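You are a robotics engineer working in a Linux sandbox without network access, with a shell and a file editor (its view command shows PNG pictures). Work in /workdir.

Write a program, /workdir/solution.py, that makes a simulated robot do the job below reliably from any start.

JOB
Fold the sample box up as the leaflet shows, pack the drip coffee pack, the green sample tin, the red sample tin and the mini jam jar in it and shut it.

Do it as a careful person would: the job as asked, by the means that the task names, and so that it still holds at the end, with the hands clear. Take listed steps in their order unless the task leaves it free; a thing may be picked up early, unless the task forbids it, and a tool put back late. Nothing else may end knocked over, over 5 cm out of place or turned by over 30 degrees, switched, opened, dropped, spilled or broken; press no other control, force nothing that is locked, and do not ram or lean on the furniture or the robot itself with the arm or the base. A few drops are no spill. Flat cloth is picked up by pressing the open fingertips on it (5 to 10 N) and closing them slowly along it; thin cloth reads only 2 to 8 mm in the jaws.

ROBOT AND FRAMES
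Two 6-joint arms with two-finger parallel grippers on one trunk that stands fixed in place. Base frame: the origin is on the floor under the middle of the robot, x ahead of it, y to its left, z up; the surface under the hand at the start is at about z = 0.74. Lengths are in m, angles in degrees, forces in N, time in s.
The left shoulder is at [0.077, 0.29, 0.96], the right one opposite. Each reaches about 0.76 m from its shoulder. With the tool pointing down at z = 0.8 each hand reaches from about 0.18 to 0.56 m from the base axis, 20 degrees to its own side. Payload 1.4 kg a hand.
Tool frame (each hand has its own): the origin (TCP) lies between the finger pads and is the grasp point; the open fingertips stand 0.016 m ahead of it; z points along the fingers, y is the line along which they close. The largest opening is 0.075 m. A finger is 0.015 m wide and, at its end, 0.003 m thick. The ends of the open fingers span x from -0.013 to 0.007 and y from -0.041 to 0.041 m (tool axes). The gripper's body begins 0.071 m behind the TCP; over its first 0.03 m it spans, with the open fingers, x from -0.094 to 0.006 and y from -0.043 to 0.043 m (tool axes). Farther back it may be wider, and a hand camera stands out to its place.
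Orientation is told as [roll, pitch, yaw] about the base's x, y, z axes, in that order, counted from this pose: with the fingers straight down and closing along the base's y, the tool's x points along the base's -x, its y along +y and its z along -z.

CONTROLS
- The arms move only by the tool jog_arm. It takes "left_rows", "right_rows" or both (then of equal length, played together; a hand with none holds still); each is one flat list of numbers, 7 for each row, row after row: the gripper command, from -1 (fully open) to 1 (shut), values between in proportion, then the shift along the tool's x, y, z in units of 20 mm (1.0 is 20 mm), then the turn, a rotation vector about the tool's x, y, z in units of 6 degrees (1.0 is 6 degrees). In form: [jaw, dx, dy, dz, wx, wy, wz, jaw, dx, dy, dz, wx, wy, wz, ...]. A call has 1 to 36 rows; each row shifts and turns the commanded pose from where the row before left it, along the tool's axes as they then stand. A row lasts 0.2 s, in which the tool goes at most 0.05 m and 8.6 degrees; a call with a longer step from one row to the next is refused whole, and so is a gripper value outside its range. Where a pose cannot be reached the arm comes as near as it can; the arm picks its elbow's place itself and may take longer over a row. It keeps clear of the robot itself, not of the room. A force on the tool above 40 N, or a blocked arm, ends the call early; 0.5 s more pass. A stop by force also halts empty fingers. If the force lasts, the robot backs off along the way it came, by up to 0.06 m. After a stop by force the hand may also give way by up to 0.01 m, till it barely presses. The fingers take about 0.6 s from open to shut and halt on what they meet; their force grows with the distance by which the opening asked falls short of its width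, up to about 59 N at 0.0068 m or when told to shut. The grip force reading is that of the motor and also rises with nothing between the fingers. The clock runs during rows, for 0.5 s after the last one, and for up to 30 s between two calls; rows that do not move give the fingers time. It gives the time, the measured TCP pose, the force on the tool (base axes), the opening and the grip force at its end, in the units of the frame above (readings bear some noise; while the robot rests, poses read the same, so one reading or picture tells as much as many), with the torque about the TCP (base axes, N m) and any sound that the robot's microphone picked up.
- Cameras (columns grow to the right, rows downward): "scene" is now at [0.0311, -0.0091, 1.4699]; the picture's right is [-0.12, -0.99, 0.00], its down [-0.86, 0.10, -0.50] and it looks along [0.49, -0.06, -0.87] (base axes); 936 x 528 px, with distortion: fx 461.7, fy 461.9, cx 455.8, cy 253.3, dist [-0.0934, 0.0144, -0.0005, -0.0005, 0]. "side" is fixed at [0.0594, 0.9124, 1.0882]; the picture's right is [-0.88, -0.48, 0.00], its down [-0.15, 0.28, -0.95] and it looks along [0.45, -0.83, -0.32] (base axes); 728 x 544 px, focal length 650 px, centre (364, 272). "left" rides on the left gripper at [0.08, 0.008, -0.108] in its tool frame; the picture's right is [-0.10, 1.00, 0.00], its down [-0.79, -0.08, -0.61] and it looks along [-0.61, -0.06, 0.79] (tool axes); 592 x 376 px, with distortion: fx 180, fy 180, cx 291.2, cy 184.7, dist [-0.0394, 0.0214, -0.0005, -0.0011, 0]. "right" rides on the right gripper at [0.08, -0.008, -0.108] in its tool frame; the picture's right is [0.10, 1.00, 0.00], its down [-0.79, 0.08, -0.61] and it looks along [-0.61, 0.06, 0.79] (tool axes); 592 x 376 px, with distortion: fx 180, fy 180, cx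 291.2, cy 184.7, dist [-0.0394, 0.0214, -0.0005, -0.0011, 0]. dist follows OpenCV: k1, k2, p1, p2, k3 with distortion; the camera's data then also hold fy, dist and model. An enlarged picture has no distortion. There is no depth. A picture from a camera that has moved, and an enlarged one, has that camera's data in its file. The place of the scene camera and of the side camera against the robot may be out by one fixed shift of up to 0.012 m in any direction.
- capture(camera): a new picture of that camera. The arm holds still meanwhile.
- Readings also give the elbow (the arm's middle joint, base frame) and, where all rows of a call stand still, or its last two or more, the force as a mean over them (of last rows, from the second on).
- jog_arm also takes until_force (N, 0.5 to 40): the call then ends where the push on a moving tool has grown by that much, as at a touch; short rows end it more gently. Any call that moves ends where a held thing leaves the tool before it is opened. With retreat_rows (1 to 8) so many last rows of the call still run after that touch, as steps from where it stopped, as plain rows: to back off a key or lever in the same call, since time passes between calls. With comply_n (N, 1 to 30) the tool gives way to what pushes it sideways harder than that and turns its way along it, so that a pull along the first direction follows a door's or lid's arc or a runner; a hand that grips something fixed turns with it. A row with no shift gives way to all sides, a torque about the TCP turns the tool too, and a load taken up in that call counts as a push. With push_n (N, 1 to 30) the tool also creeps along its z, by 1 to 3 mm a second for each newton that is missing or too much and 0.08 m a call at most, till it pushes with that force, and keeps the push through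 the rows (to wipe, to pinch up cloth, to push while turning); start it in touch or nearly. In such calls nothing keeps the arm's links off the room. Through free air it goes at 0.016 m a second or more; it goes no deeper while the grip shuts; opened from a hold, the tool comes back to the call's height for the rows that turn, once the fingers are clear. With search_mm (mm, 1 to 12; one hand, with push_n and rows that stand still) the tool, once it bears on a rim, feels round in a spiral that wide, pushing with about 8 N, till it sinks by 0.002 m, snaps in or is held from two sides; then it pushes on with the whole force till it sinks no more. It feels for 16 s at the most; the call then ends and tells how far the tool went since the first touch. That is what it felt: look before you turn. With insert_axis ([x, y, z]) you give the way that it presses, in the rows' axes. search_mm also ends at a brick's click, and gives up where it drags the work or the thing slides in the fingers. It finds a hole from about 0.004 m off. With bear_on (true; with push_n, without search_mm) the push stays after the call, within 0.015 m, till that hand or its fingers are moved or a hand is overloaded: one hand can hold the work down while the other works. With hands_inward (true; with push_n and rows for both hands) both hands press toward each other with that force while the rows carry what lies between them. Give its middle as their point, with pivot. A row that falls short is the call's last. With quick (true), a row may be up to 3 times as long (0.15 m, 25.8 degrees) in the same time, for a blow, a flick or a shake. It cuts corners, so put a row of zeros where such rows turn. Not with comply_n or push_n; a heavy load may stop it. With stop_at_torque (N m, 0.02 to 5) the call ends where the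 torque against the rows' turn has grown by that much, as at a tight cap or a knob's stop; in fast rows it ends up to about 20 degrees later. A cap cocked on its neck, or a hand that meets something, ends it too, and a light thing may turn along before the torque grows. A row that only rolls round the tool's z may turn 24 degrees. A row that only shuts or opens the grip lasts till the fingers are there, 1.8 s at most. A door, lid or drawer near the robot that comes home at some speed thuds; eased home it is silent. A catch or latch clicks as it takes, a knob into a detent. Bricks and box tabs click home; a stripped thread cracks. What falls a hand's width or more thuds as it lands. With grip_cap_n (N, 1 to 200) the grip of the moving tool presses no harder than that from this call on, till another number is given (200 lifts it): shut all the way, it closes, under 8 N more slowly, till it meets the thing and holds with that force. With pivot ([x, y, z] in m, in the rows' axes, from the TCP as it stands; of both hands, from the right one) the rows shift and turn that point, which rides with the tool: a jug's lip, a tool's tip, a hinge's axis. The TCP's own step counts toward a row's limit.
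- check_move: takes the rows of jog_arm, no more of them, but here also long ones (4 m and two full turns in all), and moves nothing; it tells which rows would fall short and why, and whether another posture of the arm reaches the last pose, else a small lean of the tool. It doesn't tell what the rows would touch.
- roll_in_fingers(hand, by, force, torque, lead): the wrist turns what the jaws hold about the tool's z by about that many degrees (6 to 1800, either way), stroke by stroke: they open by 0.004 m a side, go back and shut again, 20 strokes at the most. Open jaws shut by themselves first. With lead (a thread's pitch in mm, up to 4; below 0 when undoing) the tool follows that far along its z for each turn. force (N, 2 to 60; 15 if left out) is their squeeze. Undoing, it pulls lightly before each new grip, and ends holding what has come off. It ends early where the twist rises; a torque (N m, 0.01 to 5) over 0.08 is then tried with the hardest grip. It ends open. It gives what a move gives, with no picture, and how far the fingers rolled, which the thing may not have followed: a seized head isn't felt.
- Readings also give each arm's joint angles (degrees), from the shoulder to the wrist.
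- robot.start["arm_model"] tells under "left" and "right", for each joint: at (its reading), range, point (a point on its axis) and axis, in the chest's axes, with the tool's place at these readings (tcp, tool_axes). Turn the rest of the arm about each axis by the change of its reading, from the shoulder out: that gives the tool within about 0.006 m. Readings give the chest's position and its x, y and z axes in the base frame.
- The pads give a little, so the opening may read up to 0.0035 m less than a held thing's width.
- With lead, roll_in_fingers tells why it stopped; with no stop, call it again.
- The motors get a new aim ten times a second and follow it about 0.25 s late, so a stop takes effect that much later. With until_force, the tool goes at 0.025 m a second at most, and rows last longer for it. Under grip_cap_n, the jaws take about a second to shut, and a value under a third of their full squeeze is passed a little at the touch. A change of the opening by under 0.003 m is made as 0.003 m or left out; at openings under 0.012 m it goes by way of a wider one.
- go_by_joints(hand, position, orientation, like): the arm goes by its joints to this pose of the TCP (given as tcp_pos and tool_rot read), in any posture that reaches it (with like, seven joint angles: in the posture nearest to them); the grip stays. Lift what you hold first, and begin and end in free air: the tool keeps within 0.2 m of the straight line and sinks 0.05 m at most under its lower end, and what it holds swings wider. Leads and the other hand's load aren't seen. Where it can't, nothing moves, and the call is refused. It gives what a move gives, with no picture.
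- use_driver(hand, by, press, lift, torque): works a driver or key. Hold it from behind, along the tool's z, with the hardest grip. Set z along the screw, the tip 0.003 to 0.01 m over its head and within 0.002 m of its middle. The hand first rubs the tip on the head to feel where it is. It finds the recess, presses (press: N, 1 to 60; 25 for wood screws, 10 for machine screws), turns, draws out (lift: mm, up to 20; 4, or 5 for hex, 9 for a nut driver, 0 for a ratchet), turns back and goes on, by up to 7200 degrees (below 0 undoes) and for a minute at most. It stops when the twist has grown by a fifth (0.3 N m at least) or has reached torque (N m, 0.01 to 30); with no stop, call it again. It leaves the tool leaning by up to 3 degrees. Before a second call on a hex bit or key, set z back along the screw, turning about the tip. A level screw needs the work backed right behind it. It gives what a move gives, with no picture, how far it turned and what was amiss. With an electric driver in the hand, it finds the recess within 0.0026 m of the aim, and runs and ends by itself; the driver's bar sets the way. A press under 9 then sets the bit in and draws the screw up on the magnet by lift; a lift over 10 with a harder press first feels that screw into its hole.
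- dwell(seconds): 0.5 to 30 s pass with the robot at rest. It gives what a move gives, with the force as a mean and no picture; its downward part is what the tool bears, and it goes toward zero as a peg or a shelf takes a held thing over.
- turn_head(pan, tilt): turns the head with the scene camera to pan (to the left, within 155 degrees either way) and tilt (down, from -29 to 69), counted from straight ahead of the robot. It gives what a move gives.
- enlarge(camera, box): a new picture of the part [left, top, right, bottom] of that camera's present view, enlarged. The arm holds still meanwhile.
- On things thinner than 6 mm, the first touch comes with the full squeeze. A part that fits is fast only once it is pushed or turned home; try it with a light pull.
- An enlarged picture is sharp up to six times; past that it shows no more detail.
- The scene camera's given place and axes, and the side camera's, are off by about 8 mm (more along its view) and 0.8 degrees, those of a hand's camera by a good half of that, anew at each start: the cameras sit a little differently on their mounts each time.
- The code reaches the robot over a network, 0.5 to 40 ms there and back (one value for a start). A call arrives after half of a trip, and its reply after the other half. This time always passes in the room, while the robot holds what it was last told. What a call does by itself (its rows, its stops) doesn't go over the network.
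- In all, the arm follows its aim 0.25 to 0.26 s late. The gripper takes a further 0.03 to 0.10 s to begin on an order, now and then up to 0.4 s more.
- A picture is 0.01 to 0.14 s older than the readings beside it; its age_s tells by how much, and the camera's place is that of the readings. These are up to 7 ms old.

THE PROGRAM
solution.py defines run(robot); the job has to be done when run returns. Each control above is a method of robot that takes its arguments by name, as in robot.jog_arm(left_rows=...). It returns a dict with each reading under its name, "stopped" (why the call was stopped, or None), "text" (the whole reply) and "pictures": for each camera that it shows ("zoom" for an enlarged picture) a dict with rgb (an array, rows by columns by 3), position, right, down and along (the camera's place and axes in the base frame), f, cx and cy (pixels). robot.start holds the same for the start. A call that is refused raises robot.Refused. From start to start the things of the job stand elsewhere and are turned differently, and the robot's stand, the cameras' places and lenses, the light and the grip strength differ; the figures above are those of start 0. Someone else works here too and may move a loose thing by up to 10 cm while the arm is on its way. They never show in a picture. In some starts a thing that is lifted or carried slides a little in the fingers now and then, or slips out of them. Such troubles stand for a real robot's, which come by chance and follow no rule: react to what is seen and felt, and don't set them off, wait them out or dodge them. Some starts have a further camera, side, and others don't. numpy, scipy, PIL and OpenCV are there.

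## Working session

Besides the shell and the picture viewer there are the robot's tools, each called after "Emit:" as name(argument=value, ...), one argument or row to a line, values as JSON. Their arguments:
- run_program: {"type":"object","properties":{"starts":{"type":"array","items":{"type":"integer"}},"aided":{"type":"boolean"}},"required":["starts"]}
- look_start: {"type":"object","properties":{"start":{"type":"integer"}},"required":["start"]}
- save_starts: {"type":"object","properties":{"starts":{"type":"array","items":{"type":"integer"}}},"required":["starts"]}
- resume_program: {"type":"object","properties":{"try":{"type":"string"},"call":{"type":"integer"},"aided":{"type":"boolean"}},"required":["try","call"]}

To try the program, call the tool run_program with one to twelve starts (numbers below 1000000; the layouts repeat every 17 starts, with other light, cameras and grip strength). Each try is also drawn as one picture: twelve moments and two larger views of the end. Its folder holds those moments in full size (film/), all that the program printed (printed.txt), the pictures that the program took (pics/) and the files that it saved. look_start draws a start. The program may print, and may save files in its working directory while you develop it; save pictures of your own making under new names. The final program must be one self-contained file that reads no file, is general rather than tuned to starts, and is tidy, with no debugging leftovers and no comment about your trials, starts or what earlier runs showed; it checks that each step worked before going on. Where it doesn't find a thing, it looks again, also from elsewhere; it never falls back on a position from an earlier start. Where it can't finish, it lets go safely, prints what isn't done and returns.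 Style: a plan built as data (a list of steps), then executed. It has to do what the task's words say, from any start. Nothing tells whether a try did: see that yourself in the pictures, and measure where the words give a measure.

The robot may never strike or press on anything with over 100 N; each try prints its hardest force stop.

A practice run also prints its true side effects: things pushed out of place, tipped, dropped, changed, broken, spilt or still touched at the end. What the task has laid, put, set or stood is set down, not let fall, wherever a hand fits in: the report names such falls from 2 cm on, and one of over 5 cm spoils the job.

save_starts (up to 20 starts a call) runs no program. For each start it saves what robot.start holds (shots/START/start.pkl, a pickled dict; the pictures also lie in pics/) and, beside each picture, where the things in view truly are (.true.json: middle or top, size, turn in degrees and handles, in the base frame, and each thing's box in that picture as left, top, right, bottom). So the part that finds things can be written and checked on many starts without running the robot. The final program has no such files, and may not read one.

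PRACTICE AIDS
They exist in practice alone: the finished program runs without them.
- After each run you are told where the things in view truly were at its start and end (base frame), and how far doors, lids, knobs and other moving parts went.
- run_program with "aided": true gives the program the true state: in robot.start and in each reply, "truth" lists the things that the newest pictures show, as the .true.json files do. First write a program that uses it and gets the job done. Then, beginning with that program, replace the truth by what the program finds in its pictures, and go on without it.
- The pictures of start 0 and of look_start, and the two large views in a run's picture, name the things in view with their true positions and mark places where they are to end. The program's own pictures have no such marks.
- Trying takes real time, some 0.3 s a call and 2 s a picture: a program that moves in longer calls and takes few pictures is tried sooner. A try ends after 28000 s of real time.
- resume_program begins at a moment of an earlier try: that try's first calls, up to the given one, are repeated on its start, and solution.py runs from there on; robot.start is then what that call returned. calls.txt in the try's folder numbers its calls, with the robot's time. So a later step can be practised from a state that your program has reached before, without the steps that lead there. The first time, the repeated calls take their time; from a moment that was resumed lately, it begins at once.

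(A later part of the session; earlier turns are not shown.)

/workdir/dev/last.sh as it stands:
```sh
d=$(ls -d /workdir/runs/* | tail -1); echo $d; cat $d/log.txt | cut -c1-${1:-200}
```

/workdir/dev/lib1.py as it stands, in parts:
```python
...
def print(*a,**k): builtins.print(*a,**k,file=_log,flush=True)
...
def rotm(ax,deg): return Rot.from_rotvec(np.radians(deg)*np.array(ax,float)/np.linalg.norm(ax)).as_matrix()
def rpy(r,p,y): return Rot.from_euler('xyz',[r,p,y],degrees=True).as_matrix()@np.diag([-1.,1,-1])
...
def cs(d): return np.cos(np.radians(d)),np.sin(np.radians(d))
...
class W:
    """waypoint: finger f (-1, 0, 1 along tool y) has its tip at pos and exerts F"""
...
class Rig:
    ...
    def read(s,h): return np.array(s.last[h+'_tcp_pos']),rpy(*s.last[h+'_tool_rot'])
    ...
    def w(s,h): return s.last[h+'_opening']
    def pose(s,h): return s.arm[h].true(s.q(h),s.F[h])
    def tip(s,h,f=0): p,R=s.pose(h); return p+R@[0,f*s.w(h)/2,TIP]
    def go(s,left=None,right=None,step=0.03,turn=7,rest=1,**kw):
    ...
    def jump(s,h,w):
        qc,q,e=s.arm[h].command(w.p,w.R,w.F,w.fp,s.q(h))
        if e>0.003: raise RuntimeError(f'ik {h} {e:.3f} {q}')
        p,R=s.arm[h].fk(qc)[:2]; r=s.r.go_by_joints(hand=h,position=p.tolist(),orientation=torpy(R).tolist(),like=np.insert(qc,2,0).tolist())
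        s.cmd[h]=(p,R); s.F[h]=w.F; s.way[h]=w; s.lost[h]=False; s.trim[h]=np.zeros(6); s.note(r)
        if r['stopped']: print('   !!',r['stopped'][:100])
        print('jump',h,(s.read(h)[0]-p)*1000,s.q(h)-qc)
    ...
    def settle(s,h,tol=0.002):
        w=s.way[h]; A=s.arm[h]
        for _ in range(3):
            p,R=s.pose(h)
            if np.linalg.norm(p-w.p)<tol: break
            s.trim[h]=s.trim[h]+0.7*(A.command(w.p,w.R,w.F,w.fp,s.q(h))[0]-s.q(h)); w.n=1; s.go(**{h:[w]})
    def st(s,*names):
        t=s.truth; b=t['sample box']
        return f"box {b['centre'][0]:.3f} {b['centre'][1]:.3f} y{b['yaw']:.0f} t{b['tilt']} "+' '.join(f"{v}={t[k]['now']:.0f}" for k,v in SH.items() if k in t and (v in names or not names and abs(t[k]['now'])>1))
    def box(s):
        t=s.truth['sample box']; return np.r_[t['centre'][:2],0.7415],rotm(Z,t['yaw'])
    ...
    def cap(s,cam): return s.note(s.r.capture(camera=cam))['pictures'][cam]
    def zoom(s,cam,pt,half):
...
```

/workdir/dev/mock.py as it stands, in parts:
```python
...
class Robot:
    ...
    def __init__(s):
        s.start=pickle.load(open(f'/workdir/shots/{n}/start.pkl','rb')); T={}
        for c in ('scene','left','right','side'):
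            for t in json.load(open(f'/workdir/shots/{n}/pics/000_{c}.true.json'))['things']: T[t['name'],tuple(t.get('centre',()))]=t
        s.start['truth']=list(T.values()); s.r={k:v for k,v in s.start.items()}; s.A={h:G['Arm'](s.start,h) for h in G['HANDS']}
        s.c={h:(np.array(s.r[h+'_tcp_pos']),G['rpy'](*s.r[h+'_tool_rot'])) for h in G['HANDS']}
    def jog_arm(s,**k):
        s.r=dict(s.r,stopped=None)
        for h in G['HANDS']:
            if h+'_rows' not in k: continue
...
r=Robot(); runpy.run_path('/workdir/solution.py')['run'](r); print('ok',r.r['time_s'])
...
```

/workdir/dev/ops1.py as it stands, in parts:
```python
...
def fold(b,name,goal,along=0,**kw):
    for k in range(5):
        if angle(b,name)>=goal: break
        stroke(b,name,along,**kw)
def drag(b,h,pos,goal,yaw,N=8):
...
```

Emit:
run_program(
  starts=[12],
  aided=true,
)

```text
start 12: the program ran to its end; ended at 110 s after 62 calls; force stops 0; side effects: none; picture: runs/027_start12/film.png
truly, at the start (base frame, m): sample box middle [0.353, 0.104, 0.741], turned 1.0 degrees; drip coffee pack middle [0.291, -0.306, 0.754], turned -16.0 degrees; sample box inside top [0.353, 0.105, 0.743], turned 1.0 degrees; sample tin middle [0.35, -0.15, 0.754], turned 6.0 degrees; sample tin middle [0.428, -0.322, 0.754], turned -27.0 degrees; mini jam jar middle [0.236, -0.138, 0.757], turned -81.0 degrees; sample box left front ear middle [0.244, -0.004, 0.741], turned to -0.0 degrees (shut 90.0, open 0.0); sample box left side middle [0.242, 0.101, 0.741], turned to 0.0 degrees (shut 90.0, open 0.0); sample box front wall middle [0.356, -0.001, 0.741], turned to -0.0 degrees (shut 90.0, open 0.0); sample box wall top middle [0.356, -0.029, 0.741], turned to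 -0.0 degrees (shut 90.0, open 0.0); sample box inner wall middle [0.357, -0.057, 0.741], turned to -0.0 degrees (shut 90.0, open 0.0); sample box left back ear middle [0.24, 0.205, 0.741], turned to 0.0 degrees (shut 90.0, open 0.0); sample box back wall middle [0.351, 0.208, 0.741], turned to -0.0 degrees (shut 90.0, open 0.0); sample box right front ear middle [0.467, 0.001, 0.741], turned to -0.0 degrees (shut 90.0, open 0.0); sample box right side middle [0.465, 0.106, 0.741], turned to 0.0 degrees (shut 90.0, open 0.0); sample box right back ear middle [0.463, 0.21, 0.741], turned to 0.0 degrees (shut 90.0, open 0.0)
truly, at the end (base frame, m): sample box middle [0.352, 0.105, 0.742], turned 0.0 degrees; drip coffee pack middle [0.291, -0.306, 0.754], turned -16.0 degrees; sample box inside top [0.352, 0.107, 0.743], turned 0.0 degrees; sample tin middle [0.35, -0.15, 0.754], turned 6.0 degrees; sample tin middle [0.428, -0.322, 0.754], turned -27.0 degrees; mini jam jar middle [0.236, -0.138, 0.757], turned -81.0 degrees; sample box right side middle [0.443, 0.105, 0.766], turned to 80.3 degrees (shut 90.0, open 0.0); sample box right back ear middle [0.443, 0.209, 0.766], turned to -1.3 degrees (shut 90.0, open 0.0); sample box right front ear middle [0.443, 0.0, 0.766], turned to -1.3 degrees (shut 90.0, open 0.0); sample box back wall middle [0.352, 0.209, 0.742], turned to 0.0 degrees (shut 90.0, open 0.0); sample box front wall middle [0.352, 0.001, 0.742], turned to 0.0 degrees (shut 90.0, open 0.0); sample box wall top middle [0.352, -0.028, 0.742], turned to -0.0 degrees (shut 90.0, open 0.0); sample box right lid wing middle [0.453, 0.311, 0.742], turned to 0.0 degrees (shut 90.0, open 0.0); sample box inner wall middle [0.352, -0.055, 0.742], turned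 to -0.0 degrees (shut 90.0, open 0.0); sample box lid middle [0.352, 0.308, 0.742], turned to -0.0 degrees (shut 90.0, open 0.0); sample box left side middle [0.24, 0.105, 0.742], turned to 0.8 degrees (shut 90.0, open 0.0)
truly, parts that move: sample box left front ear turns from 90 (shut) to 0 (open) degrees: -0 at the start, -0 to -0 on the way, 0 at the end; sample box left side turns from 90 (shut) to 0 (open) degrees: 0 at the start, 0 to 0.9 on the way, 0.8 at the end; sample box front wall turns from 90 (shut) to 0 (open) degrees: -0 at the start, -0 to 0.1 on the way, 0 at the end; sample box wall top turns from 90 (shut) to 0 (open) degrees: -0 at the start, -0 to -0 on the way, -0 at the end; sample box inner wall turns from 90 (shut) to 0 (open) degrees: -0 at the start, -0 to -0 on the way, -0 at the end; sample box left back ear turns from 90 (shut) to 0 (open) degrees: 0 at the start, 0 to 0 on the way, 0 at the end; sample box back wall turns from 90 (shut) to 0 (open) degrees: -0 at the start, -0 to -0 on the way, 0 at the end; sample box right front ear turns from 90 (shut) to 0 (open) degrees: -0 at the start, -1.3 to -0 on the way, -1.3 at the end
```

```bash
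cd /workdir; sh dev/last.sh 130 | head -60
```

```text
/workdir/runs/027_start12
drag box 0.353 0.104 y1 t0 F=-0
drag box 0.370 0.102 y1 t0 F=0
dragged box 0.370 0.102 y1 t0 F=0
jump left [ 1.7 -1.4  2.7] [ 0.1 -0.5 -0.3  0.4  0.3  0.2]
   !! row 4 (row 4: the arm would meet the robot's body; short by 0.006 m and 1.0 degrees)
17 L press 20 [-15.    2.5] [59.8  0.6] 24 74.8 0.1 box 0.370 0.102 y1 t0 L=0
   !! row 1 (row 1: the arm would meet the robot's body; short by 0.015 m and 3.0 degrees)
18 roll 54 62 [-12.7   2.4] [54.1  0.5] 24 66.8 7.1 box 0.367 0.102 y1 t0 L=-0
   !! row 10 (row 10: the arm would meet the robot's body; short by 0.005 m and 3.0 degrees)
20 off [-8.9 -1.4] [64.5 10.7] 32 74.4 0.1 box 0.367 0.102 y1 t0 L=1
jump left [-4.6  4.9 -4.1] [-0.5  0.7  0.2  0.8 -0.6 -0.6]
   !! row 4 (row 4: the arm would meet the robot's body; short by 0.01 m and 2.0 degrees)
25 L press 20 [-16.2   3.4] [58.5  1.3] 21 74.8 0.0 box 0.367 0.103 y1 t0 L=1
   !! row 1 (row 1: the arm would meet the robot's body; short by 0.015 m and 3.0 degrees)
26 roll 56 62 [-13.5   3.4] [54.7  1.4] 20 68.2 4.8 box 0.364 0.103 y1 t0 L=1
   !! row 10 (row 10: the arm would meet the robot's body; short by 0.005 m and 3.0 degrees)
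29 off [-9.7 -1.2] [62.4 10.2] 31 73.0 0.1 box 0.364 0.103 y1 t0 L=1
jump left [-3.8  4.5 -2.7] [-0.2  0.5 -0.   1.  -0.2 -0.2]
   !! row 3 (row 3: the arm would meet the robot's body; short by 0.005 m and 1.0 degrees)
34 L press 20 [-16.2   3.5] [57.3  1.4] 19 73.6 0.1 box 0.363 0.103 y1 t0 L=1
   !! row 1 (row 1: the arm would meet the robot's body; short by 0.015 m and 3.0 degrees)
35 roll 56 63 [-11.9   3.2] [53.7  1.1] 20 65.6 8.5 box 0.361 0.103 y1 t0 L=1
   !! row 10 (row 10: the arm would meet the robot's body; short by 0.006 m and 4.0 degrees)
38 off [-9.1 -0.9] [64.1 12.3] 29 74.4 0.0 box 0.362 0.103 y1 t0 L=1
jump left [-4.8  5.1 -3.5] [-0.4  0.7  0.   1.2 -0.5 -0.5]
   !! row 3 (row 3: the arm would meet the robot's body; short by 0.008 m and 1.0 degrees)
43 L press 20 [-16.6   3.7] [58.4  1.4] 20 75.0 0.1 box 0.362 0.104 y1 t0 L=1
   !! row 1 (row 1: the arm would meet the robot's body; short by 0.014 m and 3.0 degrees)
43 roll 56 63 [-13.8   3.5] [54.1  1.4] 18 68.0 4.2 box 0.359 0.104 y1 t0 L=1
   !! row 10 (row 10: the arm would meet the robot's body; short by 0.005 m and 3.0 degrees)
46 off [-10.8   0.1] [62.6 11.9] 28 74.4 0.0 box 0.359 0.104 y1 t0 L=1
jump left [-3.3  3.9 -2.6] [-0.1  0.4  0.1  0.7 -0.1 -0.2]
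   !! row 3 (row 3: the arm would meet the robot's body; short by 0.01 m and 2.0 degrees)
51 L press 20 [-17.2   3.5] [57.6  1.3] 17 74.8 0.0 box 0.359 0.104 y1 t0 L=1
   !! row 1 (row 1: the arm would meet the robot's body; short by 0.015 m and 3.0 degrees)
52 roll 57 63 [-13.7   3.4] [52.8  1.4] 18 66.6 10.9 box 0.356 0.104 y0 t0 L=1
   !! row 10 (row 10: the arm would meet the robot's body; short by 0.006 m and 3.0 degrees)
54 off [-11.4   1.7] [61.6 13.9] 27 74.0 0.1 box 0.356 0.104 y0 t0 L=1
jump left [-1.5 -0.3  1.6] [ 0.2 -0.2 -0.   0.4  0.1  0.3]
64 R press 20 [-20.3   3.2] [53.8  0.2] 23 74.2 0.1 box 0.354 0.106 y0 t0 R=0
   !! stopped in row 14 (left hand): the held thing left the tool; the commanded pose is now the measured 
68 roll 58 65 [-11.6   8.6] [31.3 44.9] 0 56.2 0.0 box 0.354 0.106 y0 t0 R=23
71 off [-22.    9.2] [53.  11.8] 0 75.0 0.1 box 0.352 0.106 y0 t0 R=23
jump left [-1.   0.4 -4.4] [ 0.1  0.6 -0.  -0.2  0.2 -0.3]
76 R press 24 [-23.4   3.2] [51.6  4. ] 24 75.0 0.1 box 0.352 0.106 y0 t0 R=23
79 roll 83 56 [-22.5   5.3] [17.  37.9] 19 51.2 5.8 box 0.352 0.106 y0 t0 R=85
81 close 17 [-19.7   4.5] [-6.2 15.9] 19 17.6 0.1 box 0.353 0.105 y0 t0 R=125
107 held [-18.9   4.9] [-9.9 12.5] 19 11.8 3.6 box 0.352 0.105 y0 t0 R=135
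110 off [-17.2  14.4] [57.6 20. ] 0 75.0 0.1 box 0.352 0.105 y0 t0 R=80
```

```bash
cd /workdir; cat >> dev/ops1.py <<'E'
def hold(b,h,pos,R,N=18,w=0.05):
    c,Rb=b.box(); P=c+Rb@np.r_[pos,0.0015]; R=Rb@R; b.trim[h]*=0
    if b.lost[h]: b.jump(h,W(P+0.1*Z,R,w))
    b.go(**{h:[W(P+0.07*Z,R,w),W(P+0.01*Z,R,w),W(P,R,w,0,-4*Z,n=2)]}); P=b.tip(h)
    b.go(**{h:[W(P,R,w,0,-N*Z)]},step=0.015); print('hold',(P-c)*1000,b.last[h+'_wrist_force'])
    return lambda: b.go(**{h:[W(P,R,w),W(P+0.07*Z,R,w)]})
def ear(b,name,h='left',r=0.038,w=0.045):
    c,Rb=b.box(); s=1 if name[0]=='R' else -1; e=1 if name[1]=='B' else -1
    o=c+Rb@[s*0.0865,e*0.076,0]; u=Rb@[0,e,0]; n=Rb@[-s,0,0]; R=np.c_[-u,np.cross(Z,u),-Z]; f=-np.sign(R[:,1]@n); R=rotm(np.cross(n,Z),12)@rotm(np.cross(Z,u),5)@R
    def at(t,F=0,z=0.009,off=0.003): 
        cc,ss=cs(t); m=-ss*u+cc*n; return W(o+r*(cc*u+ss*n)-off*m+0.006*u+z*Z,R,w,f,F*m)
    def rep(tag): print(f'{b.last["time_s"]:.0f}',tag,1000*np.array([u,n,Z])@(b.tip(h,f)-o),b.st(name,name[0]))
    b.trim[h]*=0
    b.go(**{h:[W(b.tip(h)*[1,1,0]+Z*0.83,b.pose(h)[1],w)]})
    if b.lost[h] or Rot.from_matrix(R.T@b.pose(h)[1]).magnitude()>1.5: b.jump(h,at(0,z=0.09,off=0.012))
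    b.go(**{h:[at(0,z=0.075,off=0.025),at(0,z=0.012,off=0.012)]}); b.settle(h); rep('near')
    b.go(**{h:[at(t,min(2,t/10)) for t in range(0,91,15)]},step=0.02); rep(90)
    b.go(**{h:[at(t,2) for t in (105,120,135)]+[at(138,4.5)]},step=0.02,rest=12); rep(135)
    b.go(**{h:[at(t,F) for t,F in ((125,1.5),(105,1),(85,0),(60,0))]+[at(60,z=0.075)]},step=0.025); rep('off')
E
cat > /tmp/body.py <<'E'
def run(robot):
    b=Rig(robot,'/workdir/runs/021_start12/cal.pkl'); c,Rb=b.box()
    b.go(left=[W(b.tip('left')+0.07*Z,b.pose('left')[1])])
    drag(b,'left',(0,0.03),(0.395,0.104),0); b.cap('left')
    fold(b,'L',70,0.02,hold=5); b.zoom('side',b.box()[0],0.15)
    b.go(left=[W(b.tip('left')+0.1*Z,b.pose('left')[1])])
    for names,pos in ((['RFe'],(-0.04,-0.165)),(['LFe','RBe','LBe'],(0.045,-0.165))):
        up=hold(b,'right',pos,rpy(0,-28,80))
        for n in names: ear(b,n)
        up()
    b.cap('left'); b.zoom('side',b.box()[0],0.15); print(b.st())
E
cat dev/lib1.py dev/ops1.py /tmp/body.py > solution.py; python dev/mock.py 12; tail -3 runs/027_start12/calls.txt | cut -c1-150; python - <<'E'
import os; os.chdir('/tmp'); exec(open('/workdir/dev/lib1.py').read()); builtins.print(rpy(0,-28,80).round(2))
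E
```

```text
60 109.8 s jog_arm
61 109.9 s capture
62 109.9 s enlarge
[[-0.1 -1.   0.1]
 [-0.9  0.2  0.5]
 [-0.5  0.  -0.9]]Traceback (most recent call last):
  File "/workdir/dev/mock.py", line 32, in <module>
    r=Robot(); runpy.run_path('/workdir/solution.py')['run'](r); print('ok',r.r['time_s'])
               ~~~~~~~~~~~~~~~~~~~~~~~~~~~~~~~~~~~~~~~~~~~~~^^^
  File "/workdir/solution.py", line 203, in run
    b.go(left=[W(b.tip('left')+0.07*Z,b.pose('left')[1])])
    ~~~~^^^^^^^^^^^^^^^^^^^^^^^^^^^^^^^^^^^^^^^^^^^^^^^^^^
  File "/workdir/solution.py", line 83, in go
    if e>0.003: raise RuntimeError(f'ik {h} {i} {e:.3f} {q[h]}')
                ^^^^^^^^^^^^^^^^^^^^^^^^^^^^^^^^^^^^^^^^^^^^^^^^
RuntimeError: ik left 0 0.049 [46.3 23.3 60.8 88.  91.  44.8]
```

```bash
cd /workdir; cat >> dev/ops1.py <<'E'
def rise(b,h,z=0.83,w=None): b.go(**{h:[W(b.tip(h)*[1,1,0]+Z*z,b.pose(h)[1],b.w(h) if w is None else w)]})
E
sed -i "s/b.go(left=\[W(b.tip('left')+0.07\*Z,b.pose('left')\[1\])\])/rise(b,'left')/; s/b.go(left=\[W(b.tip('left')+0.1\*Z,b.pose('left')\[1\])\])/rise(b,'left')/" /tmp/body.py; cat dev/lib1.py dev/ops1.py /tmp/body.py > solution.py; python dev/mock.py 12 2>&1 | tail -4
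```

```text
  File "/workdir/solution.py", line 83, in go
    if e>0.003: raise RuntimeError(f'ik {h} {i} {e:.3f} {q[h]}')
                ^^^^^^^^^^^^^^^^^^^^^^^^^^^^^^^^^^^^^^^^^^^^^^^^
RuntimeError: ik left 0 0.064 [ 42.1  69.9  30.4  78.3  85.5 -47.9]
```

```bash
cd /workdir; python dev/mock.py 12 2>&1 | grep -A1 'solution.py' | cut -c1-160; tail -3 /tmp/log.txt
```

```text
    r=Robot(); runpy.run_path('/workdir/solution.py')['run'](r); print('ok',r.r['time_s'])
               ~~~~~~~~~~~~~~~~~~~~~~~~~~~~~~~~~~~~~~~~~~~~~^^^
  File "/workdir/solution.py", line 210, in run
    for n in names: ear(b,n)
--
  File "/workdir/solution.py", line 197, in ear
    b.go(**{h:[at(0,z=0.075,off=0.025),at(0,z=0.012,off=0.012)]}); b.settle(h); rep('near')
--
  File "/workdir/solution.py", line 83, in go
    if e>0.003: raise RuntimeError(f'ik {h} {i} {e:.3f} {q[h]}')
76 off [-47.4   2.1] [27.4  7.4] 1 75.0 0.1 box 0.353 0.104 y1 t0 L=0
jump right [0. 0. 0.] [0. 0. 0. 0. 0. 0.]
hold [ -47.  -176.3    0.3] [0.7, -0.1, -0.4]
```

```bash
cd /workdir; cat dev/top.py | head -40; cat dev/pnp.py; cat dev/fitarm.py
```

```text
import numpy as np,cv2,pickle,json
def proj(c,P):
    d=np.asarray(P,float)-c['position']; z=d@np.array(c['along']); x=d@np.array(c['right'])/z; y=d@np.array(c['down'])/z
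    if 'dist' in c:
        k1,k2,p1,p2,k3=c['dist']; r=x*x+y*y; g=1+k1*r+k2*r*r+k3*r**3
        x,y=x*g+2*p1*x*y+p2*(r+2*x*x), y*g+p1*(r+2*y*y)+2*p2*x*y
    return np.stack([c['cx']+c['f']*x,c['cy']+c.get('fy',c['f'])*y],-1)
def top(c,z=0.74,x=(0.0,0.95),y=(-0.6,0.8),res=0.003):
    X,Y=np.meshgrid(np.arange(x[1],x[0],-res),np.arange(y[1],y[0],-res),indexing='ij')
    uv=proj(c,np.stack([X,Y,0*X+z],-1)).astype(np.float32)
    im=cv2.remap(c['rgb'],uv[...,0],uv[...,1],cv2.INTER_LINEAR)
    return im
def load(path):
    c=json.load(open(path+'.json')); c={k:(np.array(v) if isinstance(v,list) else v) for k,v in c.items()}
    c['rgb']=cv2.imread(path+'.png')[...,::-1].copy(); return c
if __name__=='__main__':
    ims=[]
    for i in range(17):
        c=pickle.load(open(f'shots/{i}/start.pkl','rb'))['pictures']['scene']
        im=top(c).copy()
        for x in np.arange(0,0.95,0.1): cv2.line(im,(0,int((0.95-x)/0.003)),(999,int((0.95-x)/0.003)),(255,255,0) if abs(x-0.5)<.01 else (0,160,200),1)
        for y in np.arange(-0.6,0.8,0.1): cv2.line(im,(int((0.8-y)/0.003),0),(int((0.8-y)/0.003),999),(255,255,0) if abs(y)<.01 else (0,160,200),1)
        cv2.putText(im,str(i),(5,25),0,0.9,(255,0,0),2); ims.append(im)
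    ims+=[0*im]*3
    cv2.imwrite('m.png',np.vstack([np.hstack(ims[k*4:k*4+4]) for k in range(5)])[...,::-1])
import pickle,numpy as np,cv2,sys
from scipy.spatial.transform import Rotation as Rot
from scipy.optimize import least_squares
from scipy.ndimage import map_coordinates
sys.path.insert(0,'dev'); from top import proj
HALF=[(0,-183.3),(30.3,-183.3),(32,-186.5),(63,-186.5),(65,-183.3),(81.1,-183.3),(84.4,-136),(84.4,-129.4),(88,-129.4),None,(90,-134.3),(125.3,-134.3),(135.1,-114.2),(135.1,-76),(137,-76),(137,76),(135.1,76),(135.1,114.2),(125.3,134.3),(90,134.3),None,
 (82.6,136.3),(90.2,138),(99,143),(106.4,151.9),(115.1,165),(124.2,181.7),(124.2,254.6),(82.6,270.7),(82.6,277.8),(77,277.8),(65.5,319.5),(0,319.5)]
def samples(step=5):
    P=[];T=[]
    for a,b in zip(HALF,HALF[1:]):
        if a is None or b is None: continue
        a=np.array(a,float);b=np.array(b,float);L=np.linalg.norm(b-a)
        if L<8: continue
        for s in np.linspace(3,L-3,max(1,int(L/step))):
            p=a+(b-a)*s/L; n=np.array([b[1]-a[1],a[0]-b[0]])/L
            for m in (1,-1): P.append([m*p[0],p[1],0]);T.append([m*n[0],n[1],0])
    return np.array(P)/1000,np.array(T)
def moved(c,x):
    R=Rot.from_rotvec(x[3:]).as_matrix(); d=dict(c)
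    d['position']=c['position']+x[:3]
    for k in('right','down','along'): d[k]=R@c[k]
    return d
def feat(c):
    im=cv2.GaussianBlur(c['rgb'].astype(np.float32),(0,0),0.6); return im[...,0]-im[...,2],im.max(2)
def fit(c,P,N,reach=(25,12,5,3,2),show=None):
    f,v=feat(c); H,W=f.shape; x=np.zeros(6)
    lo,hi=np.percentile(f,[20,97]); 
    for r in reach:
        d=moved(c,x); uv=proj(d,P); n=proj(d,P+0.001*N)-uv
        t=proj(d,P+0.001*np.cross([0,0,1],N))-uv; t/=np.linalg.norm(t,axis=1)[:,None]; n=n-(n*t).sum(1)[:,None]*t; n/=np.linalg.norm(n,axis=1)[:,None]
        D=P-d['position']; ok=(D@d['along']>0.4*np.linalg.norm(D,axis=1))&(uv[:,0]>3)&(uv[:,0]<W-4)&(uv[:,1]>3)&(uv[:,1]<H-4)
        s=np.arange(-r-3,r+3.01,0.5); Q=uv[:,None]+s[None,:,None]*n[:,None]
        F=map_coordinates(f,[Q[...,1]-.5,Q[...,0]-.5],order=1,mode='nearest'); V=map_coordinates(v,[Q[...,1]-.5,Q[...,0]-.5],order=1,mode='nearest')
        G=F[:,4:-8]-F[:,8:-4]; G=G*(V[:,12:]>0.45*V[:,:-12])*(F[:,12:]<(lo+hi)/2)
        k=np.clip(G.argmax(1),1,G.shape[1]-2); i=np.arange(len(k)); g0,g1,g2=G[i,k-1],G[i,k],G[i,k+1]
        ok&=g1>0.25*(hi-lo); e=s[6:-6][k]+0.5*np.clip((g0-g2)/(2*(g0-2*g1+g2)-1e-9),-1,1)
        tgt=uv+e[:,None]*n
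        res=lambda x:np.r_[((proj(moved(c,x),P[ok])-tgt[ok])*n[ok]).sum(1),x[:3]/0.03,x[3:]/0.1]
        x=least_squares(res,x,loss='cauchy',f_scale=max(0.4,r/6),x_scale=[.01]*3+[.05]*3).x
    rr=res(x)[:-6]
    if show is not None:
        im=cv2.resize(c['rgb'],None,fx=2,fy=2)
        for p,o in zip(proj(moved(c,x),P),ok):
            if np.abs(p).max()<3000: cv2.circle(im,(int(2*p[0]),int(2*p[1])),2,(0,255,0) if o else (255,0,0),-1)
        show.append(im)
    return moved(c,x),x,np.median(np.abs(rr)),ok.sum()
def boxpose(truth):
    T={t['name'].replace('sample box ',''):t for t in truth}
    M={'sample box':(0,0),'left side':(-111.75,0),'right side':(111.75,0),'front wall':(0,-104.2),'back wall':(0,104.2),'lid':(0,203.5),'lid flap':(0,298.5),'wall top':(0,-132.5),'inner wall':(0,-161.2)}
    a=np.array([M[k] for k in M if k in T])/1000; b=np.array([T[k]['centre'][:2] for k in M if k in T])
    za=(a-a.mean(0))@[1,1j]; zb=(b-b.mean(0))@[1,1j]; y=np.angle((zb*za.conj()).sum())
    R=Rot.from_rotvec([0,0,y]).as_matrix(); return np.r_[b.mean(0)-R[:2,:2]@a.mean(0),0.743],R,np.degrees(y)
if __name__=='__main__':
    np.set_printoptions(precision=1,suppress=True,linewidth=200)
    exec(open('dev/lib0.py').read().split('import builtins')[0]); np.set_printoptions(precision=1,suppress=True,linewidth=200)
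    start,shots=pickle.load(open(sys.argv[1]+'/shots.pkl','rb')); P0,N0=samples(); show=[]; out=[]
    c0,Rb,y=boxpose(start['truth']+shots[0][4]['truth']+shots[1][4]['truth']+shots[6][4]['truth']); print(c0*1000,y)
    for h,tag,cmd,last,r in shots:
        c=list(r['pictures'].values())[0]
        bc=tr(r).get('sample box'); c1=c0 if bc is None else c0+np.r_[np.array(bc['centre'][:2])-tr(start)['sample box']['centre'][:2],0]
        d,x,e,n=fit(c,P0@Rb.T+c1,N0@Rb.T,show=show)
        if h=='scene': print(h,x[:3]*1000,np.degrees(x[3:]),round(e,2),n); continue
        p=np.array(last[h+'_tcp_pos']);R=rpy(*last[h+'_tool_rot']); tip=p+R@[0,0,0.016]; Q=Rot.from_rotvec(x[3:]).as_matrix()
        dt=d['position']+Q@(tip-c['position'])-tip
        print(h,tag,'tip',dt*1000,'tool',R.T@dt*1000,'rot',np.degrees(R.T@x[3:]),round(e,2),n,(c1-c0)[:2]*1000)
        out.append((h,tag,cmd,last,c,d))
    pickle.dump(out,open(sys.argv[1]+'/pnp.pkl','wb'))
    cv2.imwrite('m.png',np.vstack([np.hstack([cv2.resize(show[i+j],(790,500)) for j in (0,2)]) for i in (8,12,26)])[...,::-1])
import pickle,numpy as np,sys
from scipy.optimize import least_squares
exec(open('dev/lib0.py').read().split('import builtins')[0]); np.set_printoptions(precision=2,suppress=True,linewidth=200)
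run=sys.argv[1]
start,_=pickle.load(open(run+'/shots.pkl','rb')); D=pickle.load(open(run+'/pnp.pkl','rb'))
Z=np.array([0,0,1.]); cal={}
for h in ('left','right'):
    A=Arm(start,h); S=[]
    for hh,tag,cmd,last,c,d in D:
        if hh!=h: continue
        q=np.array(last[h+'_joint angles'])[[0,1,3,4,5,6]]; p,R,P,X=A.fk(q,True)
        pm=np.array(last[h+'_tcp_pos']);Rm=rpy(*last[h+'_tool_rot'])
        tip=p+R@[0,0,0.016]
        ext=np.cross(X,tip-P)@last[h+'_wrist_force']
        if 'free' in tag: ext=0*ext
        pts=[(1,(P[1]+P[2])/2,1.47),(2,(P[2]+P[3])/2,0.98),(3,P[4],0.47),(4,P[5],0.4),(5,p+R@[-0.03,0,-0.09],0.75)]
        g=np.array([sum(np.cross(X[j],pt-P[j])@(-9.81*m*Z) for k,pt,m in pts if k>=j) for j in range(6)])
        C=lambda c:np.c_[c['right'],c['down'],c['along']]
        S.append(dict(tag=tag,q=q,ext=ext,g=g,p=p,R=R,pm=pm,Rm=Rm,cp=c['position'],cR=C(c),tp=d['position'],tR=C(d)))
    print('fk-reading',np.mean([s['p']-s['pm'] for s in S],0)*1000,np.std([s['p']-s['pm'] for s in S],0)*1000)
    def res(x,mode):
        out=[]
        for s in S:
            c=np.r_[[x[12]]*3,[x[13]]*3]; t=s['g']+s['ext']
            dq=x[:6]+c*t+(mode in(1,3))*x[14]*np.tanh(t/0.15)
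            p1,R1=A.fk(s['q']+dq); Q=R1@s['R'].T
            cp=(mode>1)*x[15:18]/1000+s['pm']+(p1-s['p'])+Q@(s['cp']-s['pm']+s['Rm']@x[6:9]/1000); cR=Q@s['Rm']@rotm(x[9:12]+1e-9,np.linalg.norm(x[9:12]))@s['Rm'].T@s['cR']
            E=s['tR']@cR.T; tip=s['pm']+s['Rm']@[0,0,0.016]
            out.append(np.r_[(s['tp']+E@(tip-cp)-tip)*1000,np.degrees(Rot.from_matrix(E).as_rotvec())*4])
        return np.r_[np.ravel(out),x[:6]/3,x[6:9]/5,x[9:12]/0.5,x[12:15]/1,x[15:]/10]
    for mode in (0,2,3):
        r=least_squares(res,np.zeros(18),args=(mode,),loss='cauchy',f_scale=1); x=r.x; e=r.fun[:6*len(S)].reshape(-1,6)
        print(h,mode,'dq',x[:6],'cam',x[6:12],'c',x[12:15],'base',x[15:],'\n   med',np.median(np.abs(e),0),'p85',np.percentile(np.abs(e),85,axis=0))
        if mode==2: cal[h]=x
pickle.dump(cal,open(run+'/cal.pkl','wb'))
```

```bash
cd /workdir; python dev/top.py
```

```text
(no output)
```

View /workdir/m.png

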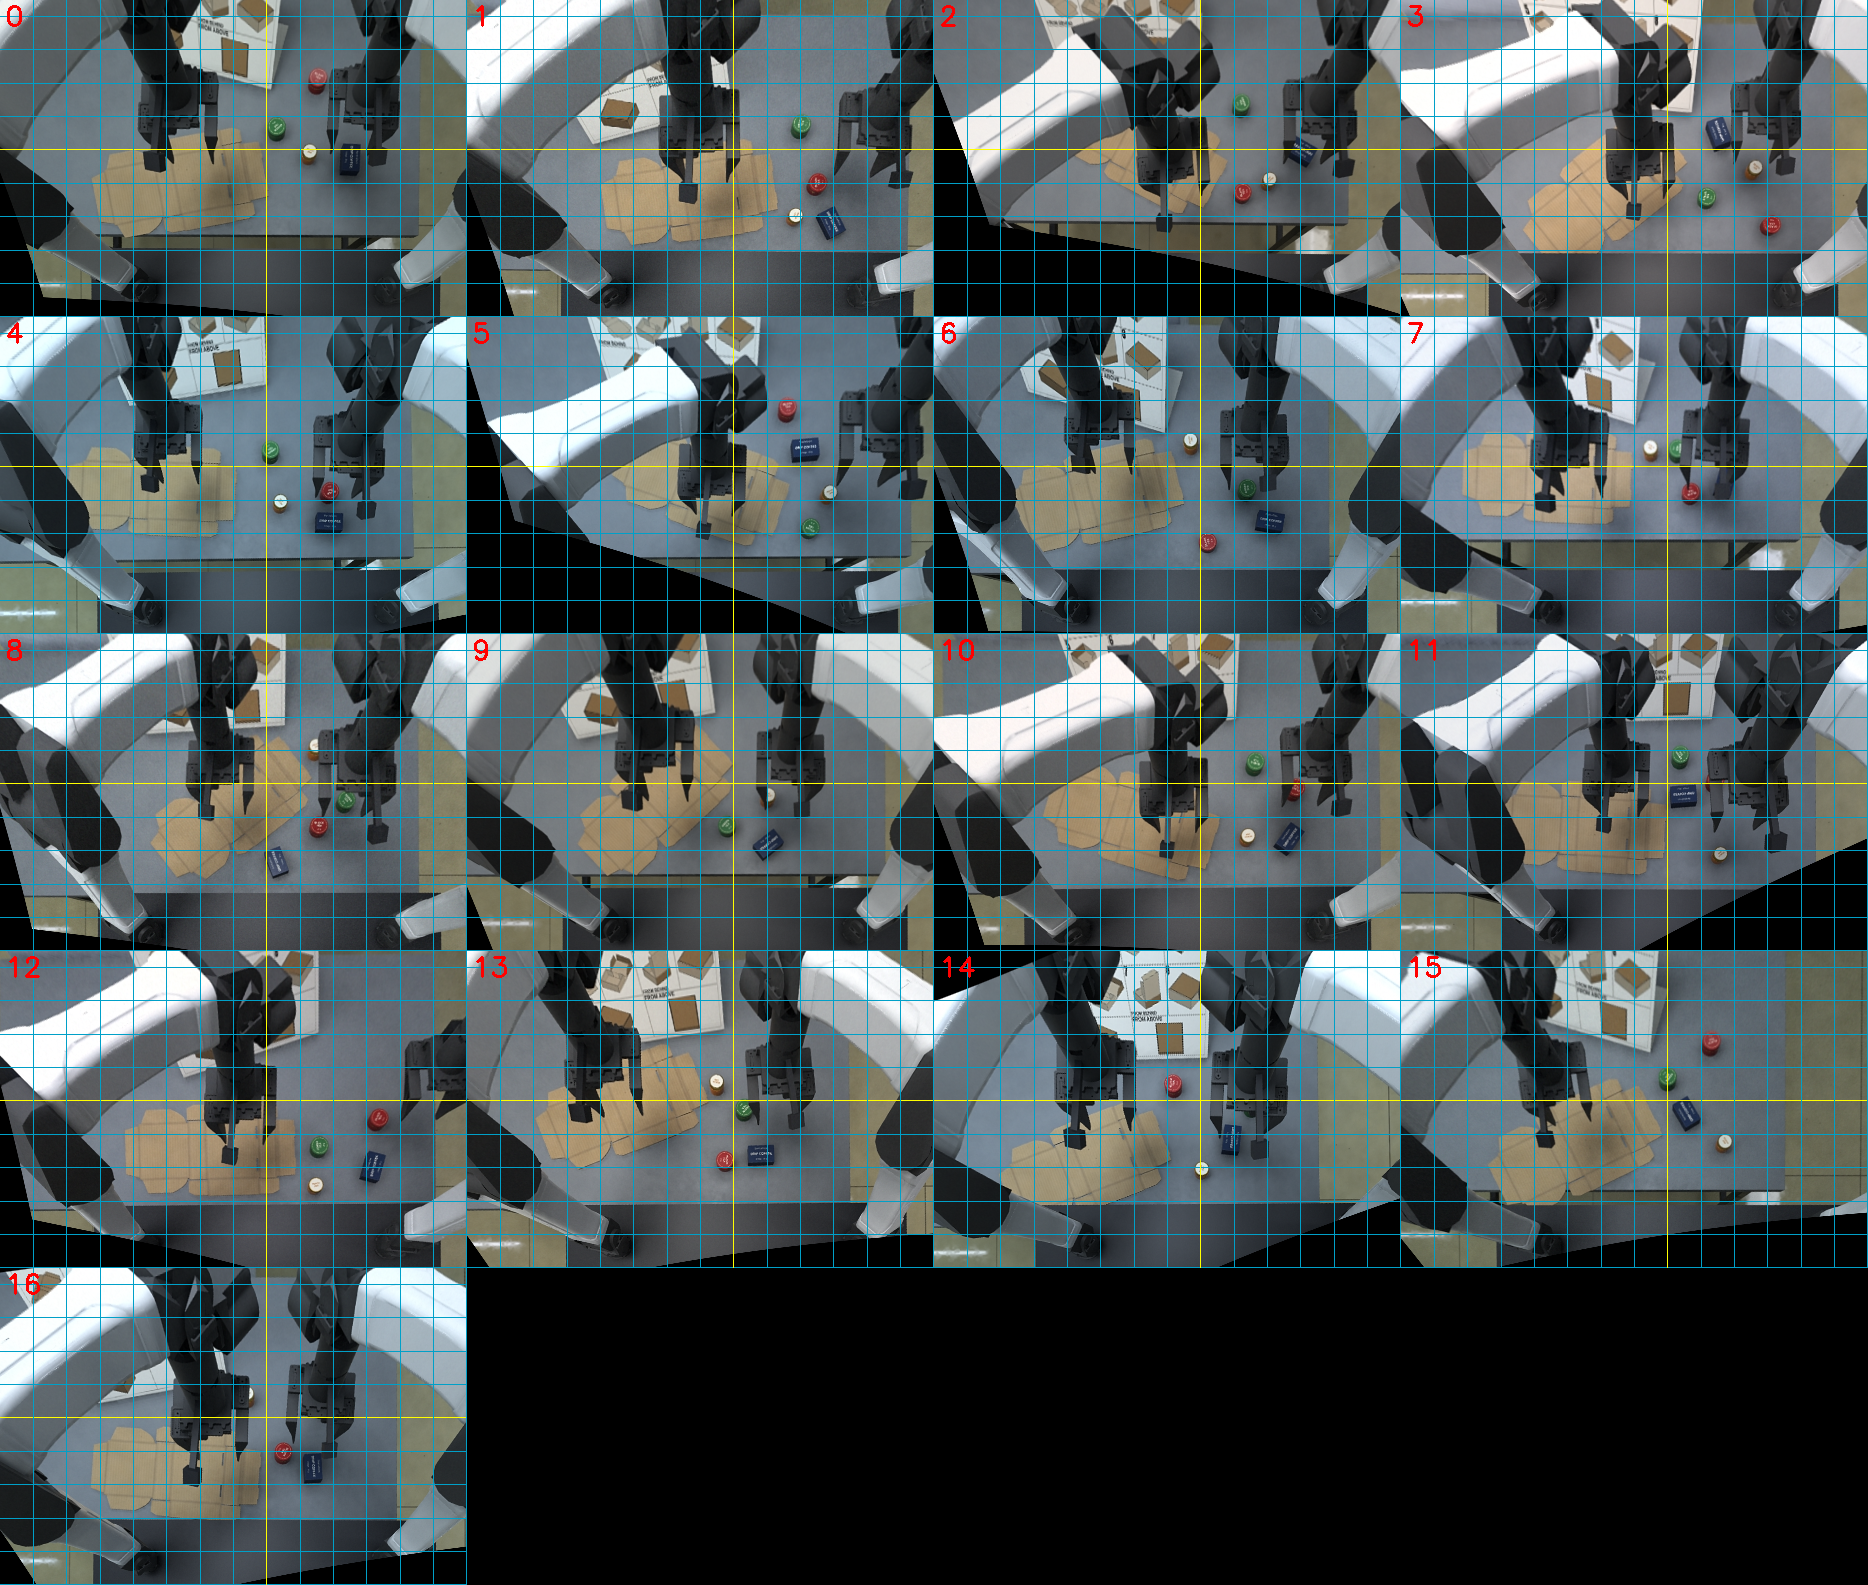

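```bash
cd /workdir; sed -i "s/R=rotm(np.cross(n,Z),12)@rotm(np.cross(Z,u),5)@R/R=rotm(np.cross(n,Z),2 if name=='RFe' else 10)@R/" dev/ops1.py
cat > /tmp/body.py <<'E'
def run(robot):
    b=Rig(robot,'/workdir/runs/021_start12/cal.pkl'); c,Rb=b.box()
    rise(b,'left')
    drag(b,'left',(0,0.0),(0.392,0.18),0); b.cap('left')
    fold(b,'L',70,0.02,hold=5); b.zoom('side',b.box()[0],0.15)
    rise(b,'left')
    for names,pos in ((['RFe'],(-0.04,-0.165)),(['LFe','RBe','LBe'],(0.045,-0.165))):
        up=hold(b,'right',pos,rpy(0,-28,80))
        for n in names: ear(b,n)
        up()
    b.cap('left'); b.zoom('side',b.box()[0],0.15); print(b.st())
E
python - <<'E'
s=open('/workdir/dev/mock.py').read()
s=s.replace("s.start['truth']=list(T.values());","""s.start['truth']=list(T.values())
        if len(sys.argv)>2:
            for t in s.start['truth']:
                if t['name']=='sample box': t['centre'][:2]=map(float,sys.argv[2:4]); t['yaw']=0
        pass;""").replace("r=Robot(); runpy.run_path('/workdir/solution.py')['run'](r); print('ok',r.r['time_s'])","""r=Robot()
try: runpy.run_path('/workdir/solution.py')['run'](r); print('ok',r.r['time_s'])
except Exception as e:
    import traceback; print(repr(e),[(f.name,f.lineno) for f in traceback.extract_tb(e.__traceback__)]); os.system('tail -2 /tmp/log.txt')""")
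open('/workdir/dev/mock.py','w').write(s)
E
cat dev/lib1.py dev/ops1.py /tmp/body.py > solution.py; python dev/mock.py 12 0.392 0.18
```

```text
ok 118.9
```

Emit:
resume_program(
  try="027_start12",
  call=60,
  aided=true,
)

```text
start 12: the program crashed; ended at 181 s after 47 calls; force stops 1, the hardest at 40 N; side effects: sb box inner is still touched; picture: runs/028_start12/film.png
truly, at the start (base frame, m): sample box middle [0.353, 0.104, 0.741], turned 1.0 degrees; drip coffee pack middle [0.291, -0.306, 0.754], turned -16.0 degrees; sample box inside top [0.353, 0.105, 0.743], turned 1.0 degrees; sample tin middle [0.35, -0.15, 0.754], turned 6.0 degrees; sample tin middle [0.428, -0.322, 0.754], turned -27.0 degrees; mini jam jar middle [0.236, -0.138, 0.757], turned -81.0 degrees; sample box left front ear middle [0.244, -0.004, 0.741], turned to -0.0 degrees (shut 90.0, open 0.0); sample box left side middle [0.242, 0.101, 0.741], turned to 0.0 degrees (shut 90.0, open 0.0); sample box front wall middle [0.356, -0.001, 0.741], turned to -0.0 degrees (shut 90.0, open 0.0); sample box wall top middle [0.356, -0.029, 0.741], turned to -0.0 degrees (shut 90.0, open 0.0); sample box inner wall middle [0.357, -0.057, 0.741], turned to -0.0 degrees (shut 90.0, open 0.0); sample box left back ear middle [0.24, 0.205, 0.741], turned to 0.0 degrees (shut 90.0, open 0.0); sample box back wall middle [0.351, 0.208, 0.741], turned to -0.0 degrees (shut 90.0, open 0.0); sample box right front ear middle [0.467, 0.001, 0.741], turned to -0.0 degrees (shut 90.0, open 0.0); sample box right side middle [0.465, 0.106, 0.741], turned to 0.0 degrees (shut 90.0, open 0.0); sample box right back ear middle [0.463, 0.21, 0.741], turned to 0.0 degrees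 (shut 90.0, open 0.0)
truly, at the end (base frame, m): sample box middle [0.4, 0.18, 0.742], turned 2.0 degrees; drip coffee pack middle [0.291, -0.306, 0.754], turned -16.0 degrees; sample box inside top [0.4, 0.182, 0.743], turned 2.0 degrees; sample tin middle [0.35, -0.15, 0.754], turned 6.0 degrees; sample tin middle [0.428, -0.322, 0.754], turned -27.0 degrees; mini jam jar middle [0.236, -0.138, 0.757], turned -81.0 degrees; sample box inner wall middle [0.404, 0.02, 0.741], turned to 0.0 degrees (shut 90.0, open 0.0); sample box wall top middle [0.404, 0.048, 0.741], turned to -0.0 degrees (shut 90.0, open 0.0); sample box left front ear middle [0.311, 0.073, 0.766], turned to -1.0 degrees (shut 90.0, open 0.0); sample box front wall middle [0.403, 0.076, 0.742], turned to -0.0 degrees (shut 90.0, open 0.0); sample box right front ear middle [0.495, 0.078, 0.766], turned to -1.2 degrees (shut 90.0, open 0.0); sample box right side middle [0.491, 0.183, 0.766], turned to 79.5 degrees (shut 90.0, open 0.0); sample box left side middle [0.309, 0.178, 0.766], turned to 78.8 degrees (shut 90.0, open 0.0); sample box back wall middle [0.398, 0.285, 0.742], turned to -0.0 degrees (shut 90.0, open 0.0); sample box right back ear middle [0.489, 0.287, 0.766], turned to -1.3 degrees (shut 90.0, open 0.0); sample box left back ear middle [0.306, 0.282, 0.766], turned to -1.1 degrees (shut 90.0, open 0.0)
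truly, parts that move: sample box left front ear turns from 90 (shut) to 0 (open) degrees: -0 at the start, -3.1 to -0 on the way, -1 at the end; sample box left side turns from 90 (shut) to 0 (open) degrees: 0 at the start, 0 to 136 on the way, 78.8 at the end; sample box front wall turns from 90 (shut) to 0 (open) degrees: -0 at the start, -0 to 0.2 on the way, -0 at the end; sample box wall top turns from 90 (shut) to 0 (open) degrees: -0 at the start, -0 to -0 on the way, -0 at the end; sample box inner wall turns from 90 (shut) to 0 (open) degrees: -0 at the start, -0 to -0 on the way, 0 at the end; sample box left back ear turns from 90 (shut) to 0 (open) degrees: 0 at the start, -3 to 0 on the way, -1.1 at the end; sample box back wall turns from 90 (shut) to 0 (open) degrees: -0 at the start, -0 to -0 on the way, -0 at the end; sample box right front ear turns from 90 (shut) to 0 (open) degrees: -0 at the start, -1.3 to -0 on the way, -1.2 at the end
Traceback (most recent call last):
  File "solution.py", line 209, in run
    up=hold(b,'right',pos,rpy(0,-28,80))
  File "solution.py", line 184, in hold
    if b.lost[h]: b.jump(h,W(P+0.1*Z,R,w))
                  ~~~~~~^^^^^^^^^^^^^^^^^^
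  File "solution.py", line 105, in jump
    p,R=s.arm[h].fk(qc)[:2]; r=s.r.go_by_joints(hand=h,position=p.tolist(),orientation=torpy(R).tolist(),like=np.insert(qc,2,0).tolist())
                               ~~~~~~~~~~~~~~~~^^^^^^^^^^^^^^^^^^^^^^^^^^^^^^^^^^^^^^^^^^^^^^^^^^^^^^^^^^^^^^^^^^^^^^^^^^^^^^^^^^^^^^^^^^
Refused: it found no way there; nothing moved
```

```bash
cd /workdir; sh dev/last.sh 130 | head -70; cat $(ls -d runs/* | tail -1)/printed.txt | tail -5
```

```text
/workdir/runs/028_start12
drag box 0.352 0.105 y0 t0 F=0
drag box 0.375 0.150 y1 t0 F=0
drag box 0.384 0.168 y1 t0 F=0
dragged box 0.392 0.179 y1 t0 F=0
jump left [2.5 0.4 2.2] [-0.1 -0.2 -0.5  0.5  0.3  0. ]
130 L press 20 [-18.1   3.6] [56.7  0.9] 24 74.8 0.1 box 0.392 0.179 y1 t0 L=1
133 roll 57 64 [-9.9  7.2] [33.  43.8] 22 56.4 6.1 box 0.390 0.179 y1 t0 L=54
136 off [-9.3 12.8] [65.1 18.5] -2 74.6 0.0 box 0.389 0.179 y1 t0 L=24
141 L press 24 [-15.4   1.1] [58.9  3.8] 24 74.4 0.0 box 0.389 0.179 y1 t0 L=24
   !! stopped in row 14 (left hand): the force on the tool passed its limit at 40 N (the readings are from
145 roll 76 54 [-9.1 11.2] [25.9 41.3] -1 46.2 0.1 box 0.400 0.180 y2 t0 L=34
148 off [-16.8   9.5] [57.6 11.7] 0 74.4 0.0 box 0.401 0.180 y2 t0 L=34
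jump left [-0.6 -1.2  0.9] [ 0.2 -0.5  0.4 -0.3 -0.2 -0.1]
153 L press 28 [-19.6   1. ] [54.7  4.8] 23 74.4 0.1 box 0.401 0.180 y2 t0 L=34
156 roll 92 47 [-20.9   6.8] [ 8.5 30.2] 24 37.6 0.0 box 0.400 0.180 y2 t0 L=103
158 close 15 [-21.    7.4] [-10.5  16. ] 23 13.6 6.2 box 0.400 0.180 y2 t0 L=135
164 held [-21.5   7.1] [-11.   15.7] 23 13.6 4.4 box 0.400 0.180 y2 t0 L=136
167 off [-21.3  13.2] [53.  18.9] -1 74.6 0.1 box 0.400 0.180 y2 t0 L=79
jump right [-1.2 -1.1  1.6] [ 0.1 -0.5  0.3  0.1  0.3  0.3]
hold [ -37.2 -169.5    5.8] [0.5, 1.1, 16.8]
   !! row 5 (row 5: the arm would meet the other arm; short by 0.016 m and 1.0 degrees)
   !! row 1 (row 1: the arm would meet the other arm; short by 0.026 m and 2.0 degrees)
   !! row 1 (row 1: the arm would meet the other arm; short by 0.03 m and 2.0 degrees)
   !! row 1 (row 1: the arm would meet the other arm; short by 0.026 m and 2.0 degrees)
178 near [-18.9  59.4  81.6] box 0.400 0.180 y2 t0 R=80 RFe=-1
   !! row 1 (row 1: the arm would meet the other arm; short by 0.02 m and 2.0 degrees)
179 90 [-18.2  59.6  82. ] box 0.400 0.180 y2 t0 R=80 RFe=-1
   !! row 1 (row 1: the arm would meet the other arm; short by 0.019 m and 2.0 degrees)
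179 135 [-18.2  59.6  82. ] box 0.400 0.180 y2 t0 R=80 RFe=-1
   !! row 1 (row 1: the arm would meet the other arm; short by 0.024 m and 2.0 degrees)
180 off [-18.2  59.6  82. ] box 0.400 0.180 y2 t0 R=80 RFe=-1
   !! row 1 (row 1: the arm would meet the other arm; short by 0.023 m and 4.0 degrees)
           ~~~~~~~~~~~~^^
Refused: it found no way there; nothing moved
```

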